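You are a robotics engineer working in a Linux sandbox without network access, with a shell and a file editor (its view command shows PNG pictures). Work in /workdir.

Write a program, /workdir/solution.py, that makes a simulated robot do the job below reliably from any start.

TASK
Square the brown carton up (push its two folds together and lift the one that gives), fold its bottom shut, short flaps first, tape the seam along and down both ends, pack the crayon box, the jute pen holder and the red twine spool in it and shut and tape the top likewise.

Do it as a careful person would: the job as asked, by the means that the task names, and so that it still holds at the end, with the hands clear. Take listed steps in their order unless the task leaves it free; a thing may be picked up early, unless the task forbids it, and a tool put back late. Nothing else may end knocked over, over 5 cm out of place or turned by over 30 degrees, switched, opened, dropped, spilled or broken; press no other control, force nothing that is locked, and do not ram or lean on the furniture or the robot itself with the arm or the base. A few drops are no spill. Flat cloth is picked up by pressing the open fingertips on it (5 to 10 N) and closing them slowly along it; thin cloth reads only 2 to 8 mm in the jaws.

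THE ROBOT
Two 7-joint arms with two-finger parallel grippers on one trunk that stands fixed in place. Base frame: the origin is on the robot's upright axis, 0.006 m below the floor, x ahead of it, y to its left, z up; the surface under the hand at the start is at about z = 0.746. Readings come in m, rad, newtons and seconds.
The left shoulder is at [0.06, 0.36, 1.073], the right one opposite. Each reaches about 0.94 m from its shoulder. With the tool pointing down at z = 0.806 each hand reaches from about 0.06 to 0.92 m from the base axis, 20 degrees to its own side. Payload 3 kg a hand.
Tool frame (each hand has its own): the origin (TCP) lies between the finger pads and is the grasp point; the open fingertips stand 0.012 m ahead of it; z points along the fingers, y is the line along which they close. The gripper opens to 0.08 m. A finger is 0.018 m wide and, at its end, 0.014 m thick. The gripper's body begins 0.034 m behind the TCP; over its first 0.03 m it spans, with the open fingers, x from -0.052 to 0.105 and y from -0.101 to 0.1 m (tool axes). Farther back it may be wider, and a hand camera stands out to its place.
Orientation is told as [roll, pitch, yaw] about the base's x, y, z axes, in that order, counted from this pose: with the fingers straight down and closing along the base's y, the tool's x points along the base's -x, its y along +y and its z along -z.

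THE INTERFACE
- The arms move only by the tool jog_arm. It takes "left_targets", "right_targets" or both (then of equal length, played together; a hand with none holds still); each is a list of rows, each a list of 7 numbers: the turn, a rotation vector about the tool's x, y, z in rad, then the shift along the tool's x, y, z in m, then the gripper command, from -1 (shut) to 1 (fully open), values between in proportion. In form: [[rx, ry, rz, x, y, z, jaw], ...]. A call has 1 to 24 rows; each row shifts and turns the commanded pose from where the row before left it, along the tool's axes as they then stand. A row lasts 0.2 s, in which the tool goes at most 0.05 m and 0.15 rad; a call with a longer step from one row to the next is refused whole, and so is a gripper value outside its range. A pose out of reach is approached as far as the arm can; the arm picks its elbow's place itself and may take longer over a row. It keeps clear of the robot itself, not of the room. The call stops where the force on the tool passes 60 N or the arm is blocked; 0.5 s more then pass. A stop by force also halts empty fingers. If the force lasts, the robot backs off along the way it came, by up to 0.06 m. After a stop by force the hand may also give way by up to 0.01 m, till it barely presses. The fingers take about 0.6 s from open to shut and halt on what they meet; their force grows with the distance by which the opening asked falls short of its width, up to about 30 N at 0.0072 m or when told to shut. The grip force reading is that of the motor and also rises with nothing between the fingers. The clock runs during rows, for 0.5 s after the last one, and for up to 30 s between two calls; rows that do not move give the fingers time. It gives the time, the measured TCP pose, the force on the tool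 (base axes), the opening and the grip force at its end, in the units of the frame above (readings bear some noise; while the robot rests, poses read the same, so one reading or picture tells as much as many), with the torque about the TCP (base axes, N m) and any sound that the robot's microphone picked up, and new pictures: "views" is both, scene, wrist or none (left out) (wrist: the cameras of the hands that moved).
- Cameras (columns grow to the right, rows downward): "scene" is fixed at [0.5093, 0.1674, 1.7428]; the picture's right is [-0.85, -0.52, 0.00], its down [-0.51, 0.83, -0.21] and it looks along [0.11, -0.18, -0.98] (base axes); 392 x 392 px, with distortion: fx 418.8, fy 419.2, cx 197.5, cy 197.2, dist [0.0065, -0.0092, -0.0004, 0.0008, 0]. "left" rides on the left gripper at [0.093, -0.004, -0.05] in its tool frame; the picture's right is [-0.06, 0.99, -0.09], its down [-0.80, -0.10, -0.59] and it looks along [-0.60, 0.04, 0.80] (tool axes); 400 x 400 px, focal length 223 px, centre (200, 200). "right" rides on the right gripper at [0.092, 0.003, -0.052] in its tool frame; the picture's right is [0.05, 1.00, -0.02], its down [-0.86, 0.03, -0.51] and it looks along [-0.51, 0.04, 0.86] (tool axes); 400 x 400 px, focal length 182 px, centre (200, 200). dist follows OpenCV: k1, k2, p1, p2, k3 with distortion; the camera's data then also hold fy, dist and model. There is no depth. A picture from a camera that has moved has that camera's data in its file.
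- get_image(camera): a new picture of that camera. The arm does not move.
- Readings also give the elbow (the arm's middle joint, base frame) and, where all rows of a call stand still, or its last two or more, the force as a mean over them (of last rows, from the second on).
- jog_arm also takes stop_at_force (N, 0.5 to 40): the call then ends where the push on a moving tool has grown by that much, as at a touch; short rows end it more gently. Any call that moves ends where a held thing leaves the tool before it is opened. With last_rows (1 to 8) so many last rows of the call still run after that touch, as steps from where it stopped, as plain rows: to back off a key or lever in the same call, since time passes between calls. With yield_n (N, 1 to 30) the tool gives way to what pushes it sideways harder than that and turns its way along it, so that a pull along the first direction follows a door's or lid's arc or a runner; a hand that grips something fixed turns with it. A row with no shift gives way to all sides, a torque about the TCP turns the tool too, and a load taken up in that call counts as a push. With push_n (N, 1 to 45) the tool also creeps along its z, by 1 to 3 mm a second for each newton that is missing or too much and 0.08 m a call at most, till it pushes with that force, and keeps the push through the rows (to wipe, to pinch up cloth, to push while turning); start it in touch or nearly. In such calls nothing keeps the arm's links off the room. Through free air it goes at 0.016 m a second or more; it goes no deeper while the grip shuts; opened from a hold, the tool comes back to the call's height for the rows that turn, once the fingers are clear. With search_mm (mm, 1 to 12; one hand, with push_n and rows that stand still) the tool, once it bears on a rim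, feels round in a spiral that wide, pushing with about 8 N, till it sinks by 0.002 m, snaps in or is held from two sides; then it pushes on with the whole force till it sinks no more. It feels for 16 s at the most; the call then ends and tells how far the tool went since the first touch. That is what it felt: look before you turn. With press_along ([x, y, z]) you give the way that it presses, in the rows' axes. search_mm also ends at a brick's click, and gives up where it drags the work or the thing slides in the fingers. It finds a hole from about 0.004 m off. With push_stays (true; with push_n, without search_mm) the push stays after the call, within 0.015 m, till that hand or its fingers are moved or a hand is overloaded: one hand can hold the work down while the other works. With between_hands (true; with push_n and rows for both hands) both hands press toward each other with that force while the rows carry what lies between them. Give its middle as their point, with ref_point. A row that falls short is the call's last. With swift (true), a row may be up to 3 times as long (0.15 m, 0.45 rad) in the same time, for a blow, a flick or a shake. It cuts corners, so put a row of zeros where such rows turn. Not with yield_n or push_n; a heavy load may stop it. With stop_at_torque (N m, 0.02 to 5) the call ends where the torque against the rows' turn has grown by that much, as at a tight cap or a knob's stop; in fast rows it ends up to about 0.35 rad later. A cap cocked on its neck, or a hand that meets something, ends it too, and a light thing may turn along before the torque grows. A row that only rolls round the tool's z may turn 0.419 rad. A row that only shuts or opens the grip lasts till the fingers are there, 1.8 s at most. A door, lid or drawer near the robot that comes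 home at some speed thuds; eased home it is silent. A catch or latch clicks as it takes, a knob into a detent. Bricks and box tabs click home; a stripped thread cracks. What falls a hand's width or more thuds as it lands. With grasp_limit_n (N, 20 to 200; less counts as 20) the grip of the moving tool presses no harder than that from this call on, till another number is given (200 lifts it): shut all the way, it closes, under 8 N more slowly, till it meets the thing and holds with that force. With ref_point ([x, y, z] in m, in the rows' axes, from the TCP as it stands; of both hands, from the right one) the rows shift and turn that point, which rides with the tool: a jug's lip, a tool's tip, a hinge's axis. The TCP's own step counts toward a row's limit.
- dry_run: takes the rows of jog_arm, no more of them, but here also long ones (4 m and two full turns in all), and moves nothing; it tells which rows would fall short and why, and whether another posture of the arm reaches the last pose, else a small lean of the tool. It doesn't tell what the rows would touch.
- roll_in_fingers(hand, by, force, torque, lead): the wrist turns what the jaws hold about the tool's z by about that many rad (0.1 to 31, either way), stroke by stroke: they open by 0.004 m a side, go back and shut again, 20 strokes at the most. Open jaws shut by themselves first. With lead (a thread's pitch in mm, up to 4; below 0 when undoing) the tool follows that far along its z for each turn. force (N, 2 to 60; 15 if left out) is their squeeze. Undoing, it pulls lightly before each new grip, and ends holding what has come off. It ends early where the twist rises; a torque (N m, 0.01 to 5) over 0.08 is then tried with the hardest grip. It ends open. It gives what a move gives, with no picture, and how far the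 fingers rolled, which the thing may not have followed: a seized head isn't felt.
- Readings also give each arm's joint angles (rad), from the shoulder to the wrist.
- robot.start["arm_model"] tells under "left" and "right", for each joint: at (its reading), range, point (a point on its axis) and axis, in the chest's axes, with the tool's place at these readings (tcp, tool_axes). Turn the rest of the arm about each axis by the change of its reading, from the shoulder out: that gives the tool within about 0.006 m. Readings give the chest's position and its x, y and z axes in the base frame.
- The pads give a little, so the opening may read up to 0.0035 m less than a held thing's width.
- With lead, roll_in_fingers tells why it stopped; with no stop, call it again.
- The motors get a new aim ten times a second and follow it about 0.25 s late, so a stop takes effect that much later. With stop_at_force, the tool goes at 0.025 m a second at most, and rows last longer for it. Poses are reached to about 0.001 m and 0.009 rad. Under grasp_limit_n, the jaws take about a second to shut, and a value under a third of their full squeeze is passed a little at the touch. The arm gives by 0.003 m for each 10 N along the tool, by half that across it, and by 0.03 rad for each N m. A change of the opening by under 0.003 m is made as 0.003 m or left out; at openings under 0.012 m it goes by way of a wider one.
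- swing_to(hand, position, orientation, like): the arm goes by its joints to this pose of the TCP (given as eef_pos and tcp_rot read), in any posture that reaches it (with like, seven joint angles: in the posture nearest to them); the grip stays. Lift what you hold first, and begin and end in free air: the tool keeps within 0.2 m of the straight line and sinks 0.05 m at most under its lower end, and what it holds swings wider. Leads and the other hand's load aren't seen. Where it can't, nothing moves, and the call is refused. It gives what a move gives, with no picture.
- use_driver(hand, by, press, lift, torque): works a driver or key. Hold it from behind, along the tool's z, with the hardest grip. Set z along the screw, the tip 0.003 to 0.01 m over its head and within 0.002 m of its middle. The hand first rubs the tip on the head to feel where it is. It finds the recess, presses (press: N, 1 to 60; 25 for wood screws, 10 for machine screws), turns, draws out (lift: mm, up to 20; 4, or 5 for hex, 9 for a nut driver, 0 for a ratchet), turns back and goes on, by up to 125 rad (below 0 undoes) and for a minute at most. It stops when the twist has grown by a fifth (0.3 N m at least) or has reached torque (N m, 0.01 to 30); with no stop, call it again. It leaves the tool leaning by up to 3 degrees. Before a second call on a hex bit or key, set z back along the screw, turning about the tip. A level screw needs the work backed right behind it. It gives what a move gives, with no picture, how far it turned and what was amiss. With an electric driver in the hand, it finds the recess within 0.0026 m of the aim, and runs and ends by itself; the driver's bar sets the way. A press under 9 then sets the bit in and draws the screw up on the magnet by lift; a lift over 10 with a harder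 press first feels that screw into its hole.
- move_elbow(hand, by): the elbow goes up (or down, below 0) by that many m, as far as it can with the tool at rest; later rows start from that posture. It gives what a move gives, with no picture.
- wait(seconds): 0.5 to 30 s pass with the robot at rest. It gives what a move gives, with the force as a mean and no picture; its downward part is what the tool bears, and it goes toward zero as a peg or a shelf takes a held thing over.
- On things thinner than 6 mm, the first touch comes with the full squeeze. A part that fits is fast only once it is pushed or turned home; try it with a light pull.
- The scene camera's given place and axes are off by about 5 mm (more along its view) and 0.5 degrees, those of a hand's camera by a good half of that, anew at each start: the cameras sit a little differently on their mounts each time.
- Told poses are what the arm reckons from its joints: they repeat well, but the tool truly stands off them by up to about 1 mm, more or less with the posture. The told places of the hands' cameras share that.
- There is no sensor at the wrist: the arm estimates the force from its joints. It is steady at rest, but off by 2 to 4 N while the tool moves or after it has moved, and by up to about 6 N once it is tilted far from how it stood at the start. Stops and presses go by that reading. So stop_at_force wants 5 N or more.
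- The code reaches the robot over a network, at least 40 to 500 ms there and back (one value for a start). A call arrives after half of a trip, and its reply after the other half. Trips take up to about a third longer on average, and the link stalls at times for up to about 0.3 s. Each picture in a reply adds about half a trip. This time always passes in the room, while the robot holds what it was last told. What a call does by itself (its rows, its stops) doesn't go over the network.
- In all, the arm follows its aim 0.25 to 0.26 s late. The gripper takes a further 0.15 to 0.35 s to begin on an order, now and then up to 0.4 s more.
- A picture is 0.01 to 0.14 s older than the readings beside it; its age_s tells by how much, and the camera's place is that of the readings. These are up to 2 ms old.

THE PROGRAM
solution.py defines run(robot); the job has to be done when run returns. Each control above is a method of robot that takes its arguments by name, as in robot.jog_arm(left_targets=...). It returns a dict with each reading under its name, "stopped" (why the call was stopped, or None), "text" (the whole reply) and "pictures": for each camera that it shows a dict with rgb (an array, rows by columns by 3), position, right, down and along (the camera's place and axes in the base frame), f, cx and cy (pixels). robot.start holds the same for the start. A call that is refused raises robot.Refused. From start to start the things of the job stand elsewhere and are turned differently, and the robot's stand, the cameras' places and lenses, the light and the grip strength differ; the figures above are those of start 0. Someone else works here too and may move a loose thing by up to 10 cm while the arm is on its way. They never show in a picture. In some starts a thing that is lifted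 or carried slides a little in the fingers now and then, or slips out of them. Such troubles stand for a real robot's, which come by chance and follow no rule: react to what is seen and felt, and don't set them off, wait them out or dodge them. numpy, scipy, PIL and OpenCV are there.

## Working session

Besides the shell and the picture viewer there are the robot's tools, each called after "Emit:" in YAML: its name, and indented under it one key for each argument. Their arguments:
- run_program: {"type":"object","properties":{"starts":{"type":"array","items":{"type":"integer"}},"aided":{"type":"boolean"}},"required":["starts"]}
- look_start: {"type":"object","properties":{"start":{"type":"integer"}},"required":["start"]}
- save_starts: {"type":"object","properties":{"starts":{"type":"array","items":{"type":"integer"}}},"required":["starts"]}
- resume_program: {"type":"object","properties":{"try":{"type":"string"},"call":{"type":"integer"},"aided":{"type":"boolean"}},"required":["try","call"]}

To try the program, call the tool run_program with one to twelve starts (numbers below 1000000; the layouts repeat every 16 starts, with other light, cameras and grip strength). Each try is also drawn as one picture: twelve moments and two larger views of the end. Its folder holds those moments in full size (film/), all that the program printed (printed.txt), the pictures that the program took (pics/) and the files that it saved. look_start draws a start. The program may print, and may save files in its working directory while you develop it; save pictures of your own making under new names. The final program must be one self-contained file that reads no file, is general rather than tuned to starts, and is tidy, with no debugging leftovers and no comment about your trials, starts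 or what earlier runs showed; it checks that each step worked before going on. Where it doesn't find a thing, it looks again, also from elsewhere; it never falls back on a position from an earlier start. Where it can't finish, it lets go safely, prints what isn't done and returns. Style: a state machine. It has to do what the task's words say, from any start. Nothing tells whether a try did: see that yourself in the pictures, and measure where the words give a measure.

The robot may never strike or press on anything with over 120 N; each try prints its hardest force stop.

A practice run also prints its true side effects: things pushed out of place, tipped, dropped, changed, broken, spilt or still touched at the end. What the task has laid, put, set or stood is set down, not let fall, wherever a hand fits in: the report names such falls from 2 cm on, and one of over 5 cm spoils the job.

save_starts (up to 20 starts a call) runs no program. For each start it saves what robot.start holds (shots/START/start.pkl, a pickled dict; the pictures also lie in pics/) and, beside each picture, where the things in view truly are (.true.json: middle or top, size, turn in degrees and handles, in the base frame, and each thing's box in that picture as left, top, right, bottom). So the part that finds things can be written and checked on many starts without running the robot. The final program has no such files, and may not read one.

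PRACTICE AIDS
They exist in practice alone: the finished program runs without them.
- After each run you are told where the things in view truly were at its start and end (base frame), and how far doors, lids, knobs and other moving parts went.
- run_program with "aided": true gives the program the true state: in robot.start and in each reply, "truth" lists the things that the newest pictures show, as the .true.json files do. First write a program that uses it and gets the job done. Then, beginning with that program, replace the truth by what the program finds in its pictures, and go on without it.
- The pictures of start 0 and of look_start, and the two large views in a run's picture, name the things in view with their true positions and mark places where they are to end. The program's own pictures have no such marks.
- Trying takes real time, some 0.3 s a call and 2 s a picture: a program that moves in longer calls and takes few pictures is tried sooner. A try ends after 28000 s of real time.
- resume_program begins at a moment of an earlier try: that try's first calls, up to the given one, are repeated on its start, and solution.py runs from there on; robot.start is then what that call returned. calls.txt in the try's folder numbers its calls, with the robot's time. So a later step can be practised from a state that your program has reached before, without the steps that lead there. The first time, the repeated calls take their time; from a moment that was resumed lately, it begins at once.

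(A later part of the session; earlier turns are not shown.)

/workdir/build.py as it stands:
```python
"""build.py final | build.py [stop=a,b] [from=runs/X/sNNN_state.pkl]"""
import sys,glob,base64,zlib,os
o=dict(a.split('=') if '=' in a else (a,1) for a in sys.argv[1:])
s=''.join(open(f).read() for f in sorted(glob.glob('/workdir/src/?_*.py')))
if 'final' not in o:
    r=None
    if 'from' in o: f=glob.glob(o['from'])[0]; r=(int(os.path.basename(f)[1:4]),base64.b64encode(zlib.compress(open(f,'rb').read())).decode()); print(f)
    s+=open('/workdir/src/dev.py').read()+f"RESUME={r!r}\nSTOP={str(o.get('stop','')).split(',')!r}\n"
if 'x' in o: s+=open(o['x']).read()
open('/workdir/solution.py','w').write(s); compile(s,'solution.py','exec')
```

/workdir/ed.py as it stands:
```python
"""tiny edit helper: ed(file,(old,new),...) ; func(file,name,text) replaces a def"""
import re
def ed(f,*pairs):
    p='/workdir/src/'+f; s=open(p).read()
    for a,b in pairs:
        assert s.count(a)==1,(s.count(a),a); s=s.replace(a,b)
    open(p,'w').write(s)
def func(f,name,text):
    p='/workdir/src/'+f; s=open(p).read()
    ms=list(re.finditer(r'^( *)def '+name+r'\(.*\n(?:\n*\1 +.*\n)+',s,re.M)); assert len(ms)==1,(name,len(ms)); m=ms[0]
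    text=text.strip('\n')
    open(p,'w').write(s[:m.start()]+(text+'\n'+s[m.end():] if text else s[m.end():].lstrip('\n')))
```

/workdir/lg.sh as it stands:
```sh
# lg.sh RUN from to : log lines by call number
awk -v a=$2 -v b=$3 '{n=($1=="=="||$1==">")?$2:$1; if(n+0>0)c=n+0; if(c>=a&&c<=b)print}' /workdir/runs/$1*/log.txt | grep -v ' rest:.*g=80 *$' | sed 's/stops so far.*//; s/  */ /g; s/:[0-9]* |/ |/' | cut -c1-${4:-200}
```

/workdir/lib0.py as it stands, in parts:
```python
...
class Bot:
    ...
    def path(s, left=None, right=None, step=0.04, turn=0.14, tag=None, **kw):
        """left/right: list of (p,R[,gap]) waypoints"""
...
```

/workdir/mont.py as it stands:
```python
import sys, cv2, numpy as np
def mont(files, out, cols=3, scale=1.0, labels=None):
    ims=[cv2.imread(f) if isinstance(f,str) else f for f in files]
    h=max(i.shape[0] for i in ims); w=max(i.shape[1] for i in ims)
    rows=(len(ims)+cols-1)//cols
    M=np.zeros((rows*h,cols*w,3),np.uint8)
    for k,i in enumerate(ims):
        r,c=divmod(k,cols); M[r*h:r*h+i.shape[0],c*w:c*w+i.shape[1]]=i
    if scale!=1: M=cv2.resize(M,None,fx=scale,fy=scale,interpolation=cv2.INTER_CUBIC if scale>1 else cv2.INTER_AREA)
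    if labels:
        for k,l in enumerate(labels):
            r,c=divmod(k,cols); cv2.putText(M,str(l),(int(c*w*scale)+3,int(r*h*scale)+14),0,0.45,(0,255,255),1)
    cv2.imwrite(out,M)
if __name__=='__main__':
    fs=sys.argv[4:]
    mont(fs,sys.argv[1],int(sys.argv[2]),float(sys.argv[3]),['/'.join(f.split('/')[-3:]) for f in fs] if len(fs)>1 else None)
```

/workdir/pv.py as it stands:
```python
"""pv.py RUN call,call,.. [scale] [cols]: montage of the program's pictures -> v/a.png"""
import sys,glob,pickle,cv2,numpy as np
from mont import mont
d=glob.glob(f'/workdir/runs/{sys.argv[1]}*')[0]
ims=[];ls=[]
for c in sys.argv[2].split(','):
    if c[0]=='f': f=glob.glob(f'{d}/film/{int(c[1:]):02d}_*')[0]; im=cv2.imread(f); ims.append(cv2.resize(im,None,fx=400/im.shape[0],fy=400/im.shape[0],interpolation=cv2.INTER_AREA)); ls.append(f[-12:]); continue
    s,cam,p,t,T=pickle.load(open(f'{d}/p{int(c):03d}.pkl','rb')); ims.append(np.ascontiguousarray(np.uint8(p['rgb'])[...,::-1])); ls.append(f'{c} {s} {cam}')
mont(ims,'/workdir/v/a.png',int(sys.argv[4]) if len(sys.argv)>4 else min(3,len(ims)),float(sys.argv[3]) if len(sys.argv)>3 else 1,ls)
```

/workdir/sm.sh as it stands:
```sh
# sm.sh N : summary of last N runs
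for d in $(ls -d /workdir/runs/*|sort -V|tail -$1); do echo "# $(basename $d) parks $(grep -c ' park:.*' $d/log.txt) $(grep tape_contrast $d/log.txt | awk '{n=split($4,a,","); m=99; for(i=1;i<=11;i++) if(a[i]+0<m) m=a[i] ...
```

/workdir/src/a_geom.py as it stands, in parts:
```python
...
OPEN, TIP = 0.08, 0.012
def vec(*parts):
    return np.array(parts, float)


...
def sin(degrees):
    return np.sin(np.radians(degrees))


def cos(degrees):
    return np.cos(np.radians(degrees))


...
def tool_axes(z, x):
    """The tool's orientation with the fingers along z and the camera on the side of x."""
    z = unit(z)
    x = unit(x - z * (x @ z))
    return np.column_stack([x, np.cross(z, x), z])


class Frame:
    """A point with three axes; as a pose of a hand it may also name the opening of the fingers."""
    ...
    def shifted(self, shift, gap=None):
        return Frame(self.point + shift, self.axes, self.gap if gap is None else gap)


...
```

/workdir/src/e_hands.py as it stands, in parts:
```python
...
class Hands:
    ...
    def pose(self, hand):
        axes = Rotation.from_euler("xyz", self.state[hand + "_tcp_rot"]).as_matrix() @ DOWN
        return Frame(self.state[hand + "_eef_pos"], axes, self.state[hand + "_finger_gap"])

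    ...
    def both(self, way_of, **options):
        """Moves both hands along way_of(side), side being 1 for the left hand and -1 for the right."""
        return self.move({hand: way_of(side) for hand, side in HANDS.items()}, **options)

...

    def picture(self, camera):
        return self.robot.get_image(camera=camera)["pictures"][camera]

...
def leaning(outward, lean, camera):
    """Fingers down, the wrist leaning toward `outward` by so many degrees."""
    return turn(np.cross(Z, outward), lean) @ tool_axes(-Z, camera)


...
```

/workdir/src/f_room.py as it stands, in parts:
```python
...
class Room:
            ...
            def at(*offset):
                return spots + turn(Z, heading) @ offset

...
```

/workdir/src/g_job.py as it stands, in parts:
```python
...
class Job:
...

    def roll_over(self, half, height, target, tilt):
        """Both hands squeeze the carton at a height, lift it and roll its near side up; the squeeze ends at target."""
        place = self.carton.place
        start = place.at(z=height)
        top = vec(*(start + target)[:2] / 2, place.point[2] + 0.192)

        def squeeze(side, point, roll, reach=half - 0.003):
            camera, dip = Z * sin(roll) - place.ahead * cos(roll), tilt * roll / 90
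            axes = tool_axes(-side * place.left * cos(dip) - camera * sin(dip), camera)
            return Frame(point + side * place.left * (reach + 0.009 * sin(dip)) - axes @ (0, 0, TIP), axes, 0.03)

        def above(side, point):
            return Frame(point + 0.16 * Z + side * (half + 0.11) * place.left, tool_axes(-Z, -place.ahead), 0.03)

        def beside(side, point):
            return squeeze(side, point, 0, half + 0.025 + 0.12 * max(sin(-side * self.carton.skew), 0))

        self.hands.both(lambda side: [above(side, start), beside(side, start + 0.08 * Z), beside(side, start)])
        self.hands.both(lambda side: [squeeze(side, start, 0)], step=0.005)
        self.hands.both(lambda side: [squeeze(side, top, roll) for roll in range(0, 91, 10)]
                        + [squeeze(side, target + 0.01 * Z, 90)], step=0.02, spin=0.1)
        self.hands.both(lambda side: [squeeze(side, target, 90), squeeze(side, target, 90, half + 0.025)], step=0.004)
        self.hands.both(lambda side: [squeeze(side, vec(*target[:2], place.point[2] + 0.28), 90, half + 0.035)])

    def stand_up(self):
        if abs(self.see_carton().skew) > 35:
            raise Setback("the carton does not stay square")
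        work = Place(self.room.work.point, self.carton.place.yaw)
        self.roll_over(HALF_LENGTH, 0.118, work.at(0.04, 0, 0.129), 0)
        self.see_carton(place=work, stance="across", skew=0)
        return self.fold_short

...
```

Emit:
resume_program:
  try: "065_start24"
  call: 70

```text
start 24: the program ran to its end; ended at 148 s after 3 calls; force stops 0; side effects: none; picture: runs/067_start24/film.png
truly, at the start (base frame, m): brown carton middle [0.493, -0.445, 0.733], turned -132.0 degrees; crayon box middle [0.751, -0.341, 0.742], turned -10.0 degrees; brown carton inside top [0.458, -0.413, 0.81], turned -132.0 degrees; jute pen holder middle [0.569, -0.279, 0.765], turned 153.0 degrees; red twine spool middle [0.693, -0.146, 0.753], turned 11.0 degrees; brown carton back bottom flap middle [0.324, -0.494, 0.742], turned to 0.0 degrees (shut 90.0, open 0.0); brown carton back wall middle [0.392, -0.556, 0.742], turned to 178.0 degrees (shut 90.0, open 0.0); brown carton right bottom flap middle [0.304, -0.523, 0.735], turned to -0.0 degrees (shut 90.0, open 0.0); brown carton right wall middle [0.368, -0.582, 0.735], turned to 2.0 degrees (shut 90.0, open 0.0); brown carton back top flap middle [0.46, -0.617, 0.742], turned to 0.0 degrees (shut 90.0, open 0.0); brown carton front bottom flap middle [0.425, -0.383, 0.733], turned to 0.0 degrees (shut 90.0, open 0.0); brown carton right top flap middle [0.433, -0.64, 0.735], turned to -0.0 degrees (shut 90.0, open 0.0); brown carton left bottom flap middle [0.451, -0.36, 0.739], turned to 0.0 degrees (shut 90.0, open 0.0); brown carton left wall middle [0.516, -0.419, 0.739], turned to 2.0 degrees (shut 90.0, open 0.0); brown carton front top flap middle [0.56, -0.506, 0.733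], turned to 0.0 degrees (shut 90.0, open 0.0); brown carton left top flap middle [0.581, -0.477, 0.739], turned to 0.0 degrees (shut 90.0, open 0.0)
truly, at the end (base frame, m): brown carton middle [0.545, -0.298, 0.733], turned -87.0 degrees; crayon box middle [0.751, -0.341, 0.742], turned -10.0 degrees; brown carton inside top [0.498, -0.3, 0.81], turned -87.0 degrees; jute pen holder middle [0.734, -0.221, 0.765], turned 153.0 degrees; brown carton right wall middle [0.553, -0.43, 0.806], turned to 73.7 degrees (shut 90.0, open 0.0); brown carton left wall middle [0.54, -0.207, 0.807], turned to 73.7 degrees (shut 90.0, open 0.0); brown carton back wall middle [0.548, -0.34, 0.881], turned to 106.3 degrees (shut 90.0, open 0.0); brown carton right bottom flap middle [0.465, -0.435, 0.806], turned to -0.0 degrees (shut 90.0, open 0.0); brown carton right top flap middle [0.64, -0.425, 0.806], turned to -0.0 degrees (shut 90.0, open 0.0); brown carton left top flap middle [0.628, -0.202, 0.807], turned to 0.0 degrees (shut 90.0, open 0.0); brown carton left bottom flap middle [0.453, -0.212, 0.807], turned to 0.0 degrees (shut 90.0, open 0.0); brown carton back bottom flap middle [0.456, -0.345, 0.881], turned to 0.0 degrees (shut 90.0, open 0.0); brown carton back top flap middle [0.639, -0.335, 0.881], turned to 0.0 degrees (shut 90.0, open 0.0); brown carton front bottom flap middle [0.454, -0.303, 0.733], turned to 0.1 degrees (shut 90.0, open 0.0); carton leaflet middle [0.72, -0.707, 0.864], turned -129.0 degrees; red tape gun middle [0.284, -0.792, 0.76], turned -38.0 degrees
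truly, parts that move: brown carton back bottom flap turns from 90 (shut) to 0 (open) degrees: 0 at the start, 0 to 0 on the way, 0 at the end; brown carton back wall turns from 90 (shut) to 0 (open) degrees: 178 at the start, 85.1 to 178 on the way, 106.3 at the end; brown carton right bottom flap turns from 90 (shut) to 0 (open) degrees: -0 at the start, -0 to -0 on the way, -0 at the end; brown carton right wall turns from 90 (shut) to 0 (open) degrees: 2 at the start, 2 to 94.9 on the way, 73.7 at the end; brown carton back top flap turns from 90 (shut) to 0 (open) degrees: 0 at the start, 0 to 0 on the way, 0 at the end; brown carton front bottom flap turns from 90 (shut) to 0 (open) degrees: 0 at the start, 0 to 0.1 on the way, 0.1 at the end; brown carton right top flap turns from 90 (shut) to 0 (open) degrees: -0 at the start, -0 to -0 on the way, -0 at the end; brown carton left bottom flap turns from 90 (shut) to 0 (open) degrees: 0 at the start, 0 to 0 on the way, 0 at the end
```

```bash
cd /workdir && cat runs/067*/log.txt; python3 pv.py 067_start24 6,4,5 1 && echo ok
```

```text
[-0.223, 1.005, 1.011, 1.888, 1.733, 0.654, -1.328] [0.3588, 0.356, 1.205] [0.5378, -0.1558, 0.9205]
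ok
```

View /workdir/v/a.png

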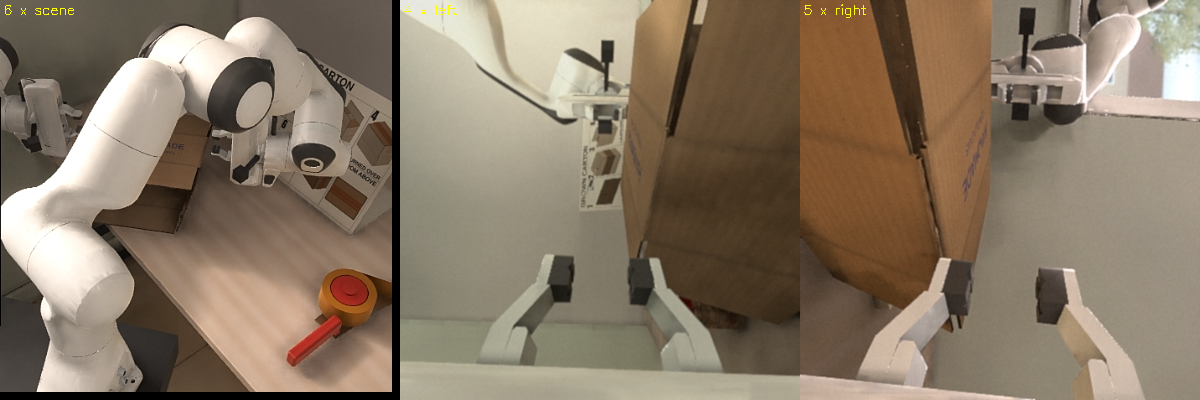

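```bash
cd /workdir && cat > /tmp/e.py <<'E'
import sys; sys.path.insert(0,'/workdir')
from ed import *
func('g_job.py','roll_over','''
    def roll_over(self, half, height, target, tilt):
        """Both hands squeeze the carton at a height, lift it and roll its near side up; the squeeze ends at target."""
        hands, place = self.hands, self.carton.place
        start = place.at(z=height)
        top = vec(*(start + target)[:2] / 2, place.point[2] + 0.192)

        def squeeze(side, point, roll, reach=half - 0.003):
            camera, dip = Z * sin(roll) - place.ahead * cos(roll), tilt * roll / 90
            axes = tool_axes(-side * place.left * cos(dip) - camera * sin(dip), camera)
            return Frame(point + side * place.left * (reach + 0.009 * sin(dip)) - axes @ (0, 0, TIP), axes, 0.03)

        def above(side, off, rise, lean):
            outward = side * place.left
            return Frame(start + (half + off) * outward + rise * Z, leaning(outward, lean, -place.ahead), 0.03)

        def beside(side, rise):
            return squeeze(side, start + rise * Z, 0, half + 0.025 + 0.12 * max(sin(-side * self.carton.skew), 0))

        hands.both(lambda side: [above(side, 0.11, 0.16, 0), above(side, 0.06, 0.14, 50)])
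        hands.raise_elbow("left")
        hands.both(lambda side: [beside(side, 0.11)])
        hands.raise_elbow("left")
        hands.both(lambda side: [beside(side, 0)])
        hands.both(lambda side: [squeeze(side, start, 0)], step=0.005)
        hands.both(lambda side: [squeeze(side, top, roll) for roll in range(0, 91, 10)]
                   + [squeeze(side, target + 0.01 * Z, 90)], step=0.02, spin=0.1)
        hands.both(lambda side: [squeeze(side, target, 90), squeeze(side, target, 90, half + 0.025)], step=0.004)
        hands.trail.clear()
        hands.both(lambda side: [squeeze(side, vec(*target[:2], place.point[2] + 0.28), 90, half + 0.035)])
''')
ed('e_hands.py',('''    def picture(self, camera):''','''    def raise_elbow(self, hand):
        """Brings in an elbow that has swung out to the side."""
        with suppress(self.robot.Refused):
            self.state = self.robot.move_elbow(hand=hand, by=0.1)
            self.aim[hand] = self.pose(hand).shifted(0, self.aim[hand].gap)

    def picture(self, camera):'''))
E
python3 /tmp/e.py; python3 build.py "from=$(ls runs/065_start24/s*stand_up.pkl|head -1)" stop=recover
```

```text
runs/065_start24/s064_stand_up.pkl
```

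Emit:
resume_program:
  try: "065_start24"
  call: 64
  aided: true

```text
start 24: the program ran to its end; ended at 185 s after 24 calls; force stops 0; side effects: none; picture: runs/068_start24/film.png
truly, at the start (base frame, m): brown carton middle [0.493, -0.445, 0.733], turned -132.0 degrees; crayon box middle [0.751, -0.341, 0.742], turned -10.0 degrees; brown carton inside top [0.458, -0.413, 0.81], turned -132.0 degrees; jute pen holder middle [0.569, -0.279, 0.765], turned 153.0 degrees; red twine spool middle [0.693, -0.146, 0.753], turned 11.0 degrees; brown carton back bottom flap middle [0.324, -0.494, 0.742], turned to 0.0 degrees (shut 90.0, open 0.0); brown carton back wall middle [0.392, -0.556, 0.742], turned to 178.0 degrees (shut 90.0, open 0.0); brown carton right bottom flap middle [0.304, -0.523, 0.735], turned to -0.0 degrees (shut 90.0, open 0.0); brown carton right wall middle [0.368, -0.582, 0.735], turned to 2.0 degrees (shut 90.0, open 0.0); brown carton back top flap middle [0.46, -0.617, 0.742], turned to 0.0 degrees (shut 90.0, open 0.0); brown carton front bottom flap middle [0.425, -0.383, 0.733], turned to 0.0 degrees (shut 90.0, open 0.0); brown carton right top flap middle [0.433, -0.64, 0.735], turned to -0.0 degrees (shut 90.0, open 0.0); brown carton left bottom flap middle [0.451, -0.36, 0.739], turned to 0.0 degrees (shut 90.0, open 0.0); brown carton left wall middle [0.516, -0.419, 0.739], turned to 2.0 degrees (shut 90.0, open 0.0); brown carton front top flap middle [0.56, -0.506, 0.733], turned to 0.0 degrees (shut 90.0, open 0.0); brown carton left top flap middle [0.581, -0.477, 0.739], turned to 0.0 degrees (shut 90.0, open 0.0)
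truly, at the end (base frame, m): brown carton middle [0.546, -0.303, 0.733], turned -88.0 degrees; jute pen holder middle [0.734, -0.221, 0.765], turned 153.0 degrees; red twine spool middle [0.708, -0.117, 0.753], turned 10.0 degrees; brown carton back bottom flap middle [0.456, -0.348, 0.881], turned to 0.0 degrees (shut 90.0, open 0.0); brown carton back wall middle [0.547, -0.345, 0.881], turned to 106.3 degrees (shut 90.0, open 0.0); brown carton right bottom flap middle [0.463, -0.439, 0.806], turned to -0.0 degrees (shut 90.0, open 0.0); brown carton left bottom flap middle [0.455, -0.215, 0.807], turned to 0.0 degrees (shut 90.0, open 0.0); brown carton back top flap middle [0.639, -0.342, 0.881], turned to 0.0 degrees (shut 90.0, open 0.0); brown carton right wall middle [0.551, -0.436, 0.806], turned to 73.7 degrees (shut 90.0, open 0.0); brown carton left wall middle [0.543, -0.212, 0.807], turned to 73.7 degrees (shut 90.0, open 0.0); brown carton right top flap middle [0.638, -0.433, 0.806], turned to -0.0 degrees (shut 90.0, open 0.0); brown carton left top flap middle [0.63, -0.209, 0.807], turned to 0.0 degrees (shut 90.0, open 0.0); brown carton front bottom flap middle [0.455, -0.306, 0.733], turned to 0.1 degrees (shut 90.0, open 0.0)
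truly, parts that move: brown carton back bottom flap turns from 90 (shut) to 0 (open) degrees: 0 at the start, 0 to 0 on the way, 0 at the end; brown carton back wall turns from 90 (shut) to 0 (open) degrees: 178 at the start, 85.1 to 178 on the way, 106.3 at the end; brown carton right bottom flap turns from 90 (shut) to 0 (open) degrees: -0 at the start, -0 to -0 on the way, -0 at the end; brown carton right wall turns from 90 (shut) to 0 (open) degrees: 2 at the start, 2 to 94.9 on the way, 73.7 at the end; brown carton back top flap turns from 90 (shut) to 0 (open) degrees: 0 at the start, 0 to 0 on the way, 0 at the end; brown carton front bottom flap turns from 90 (shut) to 0 (open) degrees: 0 at the start, 0 to 0.1 on the way, 0.1 at the end; brown carton right top flap turns from 90 (shut) to 0 (open) degrees: -0 at the start, -0 to -0 on the way, -0 at the end; brown carton left bottom flap turns from 90 (shut) to 0 (open) degrees: 0 at the start, 0 to 0 on the way, 0 at the end
```

```bash
cd /workdir && bash sm.sh 1; bash lg.sh 068 70 82 120; sed -n 4,18p runs/068*/joints.txt | cut -d']' -f1,2
```

```text
# 068_start24 parks 0  snaps 0
    78 !! stand_up: the left forearm leant on something, up to 17 N
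    88 !! Not done: squaring the carton, shutting and taping the bottom, packing the crayon box, packing the twine spool, packing 
 70 roll_over | l 536,-131,990 F=-3,-1,1 g=30 | r 553,-475,990 F=-2,1,-2 g=29 
 72 roll_over | l 538,-154,960 F=-3,1,1 g=30 | r 553,-482,960 F=-3,1,-2 g=29 
 74 roll_over | l 537,-154,850 F=-3,0,1 g=30 | r 553,-481,850 F=-4,1,-1 g=29 
 75 roll_over | l 541,-174,851 e=2,8,1 r=1 F=-3,19,6 g=29 | r 551,-430,853 e=1,-6,3 r=1 F=-1,-12,7 g=30 LW=84 carton:547
 77 roll_over | l 575,-153,869 e=0,5,-2 r=0 F=-4,10,-2 g=30 | r 586,-404,871 e=1,-5,0 r=0 F=-3,-9,-1 g=29 LW=90 carton:4
 78 roll_over | l 570,-133,860 e=-3,-3,-1 r=1 F=-2,1,1 g=30 | r 587,-427,860 F=-4,2,-1 g=29 LW=88 carton:460,-281,860/-8
!! stand_up: the left forearm leant on something, up to 17 N
 79 retrace | l 578,-151,870 e=4,7,-1 r=0 F=-4,7,0 g=30 | r 586,-402,871 e=1,-3,0 r=0 F=-2,-5,-3 g=29 LW=90 carton:461,-
 80 retrace | l 570,-156,887 e=2,5,-2 r=0 F=-4,16,-1 g=30 | r 579,-408,888 e=0,-5,-1 r=0 F=-2,-13,-3 g=29 LW=89 carton:4
 82 retrace | l 542,-177,856 e=3,6,6 r=0 F=-4,22,15 g=28 | r 550,-429,852 e=0,-5,2 r=1 F=1,-15,6 g=30 LW=90 carton:547,-
70 [0.101, 0.435, 0.721, 1.99, 1.086, 0.374, -0.222] [0.2431, 0.2872, 1.3329
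71 [0.304, 0.384, 0.49, 1.976, 1.206, 0.452, -0.278] [0.226, 0.2671, 1.339
72 [0.051, 0.665, 0.656, 1.943, 1.953, 0.925, -1.187] [0.304, 0.2971, 1.281
73 [0.37, 0.567, 0.288, 1.958, 2.066, 1.089, -1.114] [0.2719, 0.253, 1.2971
74 [0.379, 0.826, 0.265, 1.852, 2.063, 1.157, -1.257] [0.3182, 0.234, 1.2289
75 [0.424, 0.845, 0.253, 1.796, 2.084, 1.119, -1.236] [0.3149, 0.2221, 1.2229
76 [0.262, 0.819, 0.387, 1.782, 1.96, 1.058, 0.389] [0.3248, 0.2569, 1.233
77 [0.262, 0.864, 0.375, 1.751, 1.944, 1.072, 0.38] [0.3319, 0.256, 1.22
78 [0.229, 0.853, 0.37, 1.801, 1.929, 1.108, 0.36] [0.3342, 0.265, 1.223
79 [0.255, 0.86, 0.38, 1.752, 1.948, 1.058, 0.384] [0.332, 0.2572, 1.2208
80 [0.253, 0.819, 0.398, 1.782, 1.958, 1.042, 0.393] [0.326, 0.258, 1.2329
81 [0.419, 0.812, 0.257, 1.806, 2.082, 1.115, -1.21] [0.311, 0.2251, 1.2331
82 [0.422, 0.841, 0.258, 1.791, 2.089, 1.124, -1.229] [0.315, 0.2219, 1.2242
83 [0.394, 0.82, 0.253, 1.847, 2.075, 1.154, -1.244] [0.316, 0.2311, 1.23
84 [0.37, 0.571, 0.297, 1.953, 2.073, 1.079, -1.11] [0.272, 0.2521, 1.296
```

```bash
cd /workdir && ls && wc -l src/*.py && ls runs | tail -20
```

```text
build.py
dry.py
dryall.sh
e1.py
e_data.py
e_flip.py
e_flip0.py
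e_long.py
e_long0.py
e_pack.py
e_short.py
e_spread.py
e_square.py
e_stand.py
e_tape1.py
e_tape2.py
e_tape3.py
ed.py
endv.py
fake.py
geo.py
grid.py
h0.pkl
h1.pkl
h2.pkl
kin.py
l0.pkl
l0.png
last.sh
lay.py
lg.sh
lib0.py
lib1.py
log.txt
mkrooms.py
mont.py
montr.py
pics
pv.py
r0.pkl
r0.png
rooms.pkl
runs
s0.pkl
s0.png
s1.pkl
s1.png
s2.pkl
s2.png
shots
sm.sh
snd.py
solution.py
src
start0
state.pkl
t.py
t2.py
tl.sh
tr.py
tv.py
v
vt.py
x.py
   92 src/a_geom.py
  150 src/b_vision.py
   67 src/c_shapes.py
  100 src/d_carton.py
   83 src/dev.py
  142 src/e_hands.py
  204 src/f_room.py
  617 src/g_job.py
 1455 total
060_start30
060_start31
061_start1
062_start18
062_start24
062_start25
062_start26
063_start25
064_start3
065_start24
065_start25
065_start27
065_start28
065_start29
065_start30
065_start31
065_start32
066_start30
067_start24
068_start24
```

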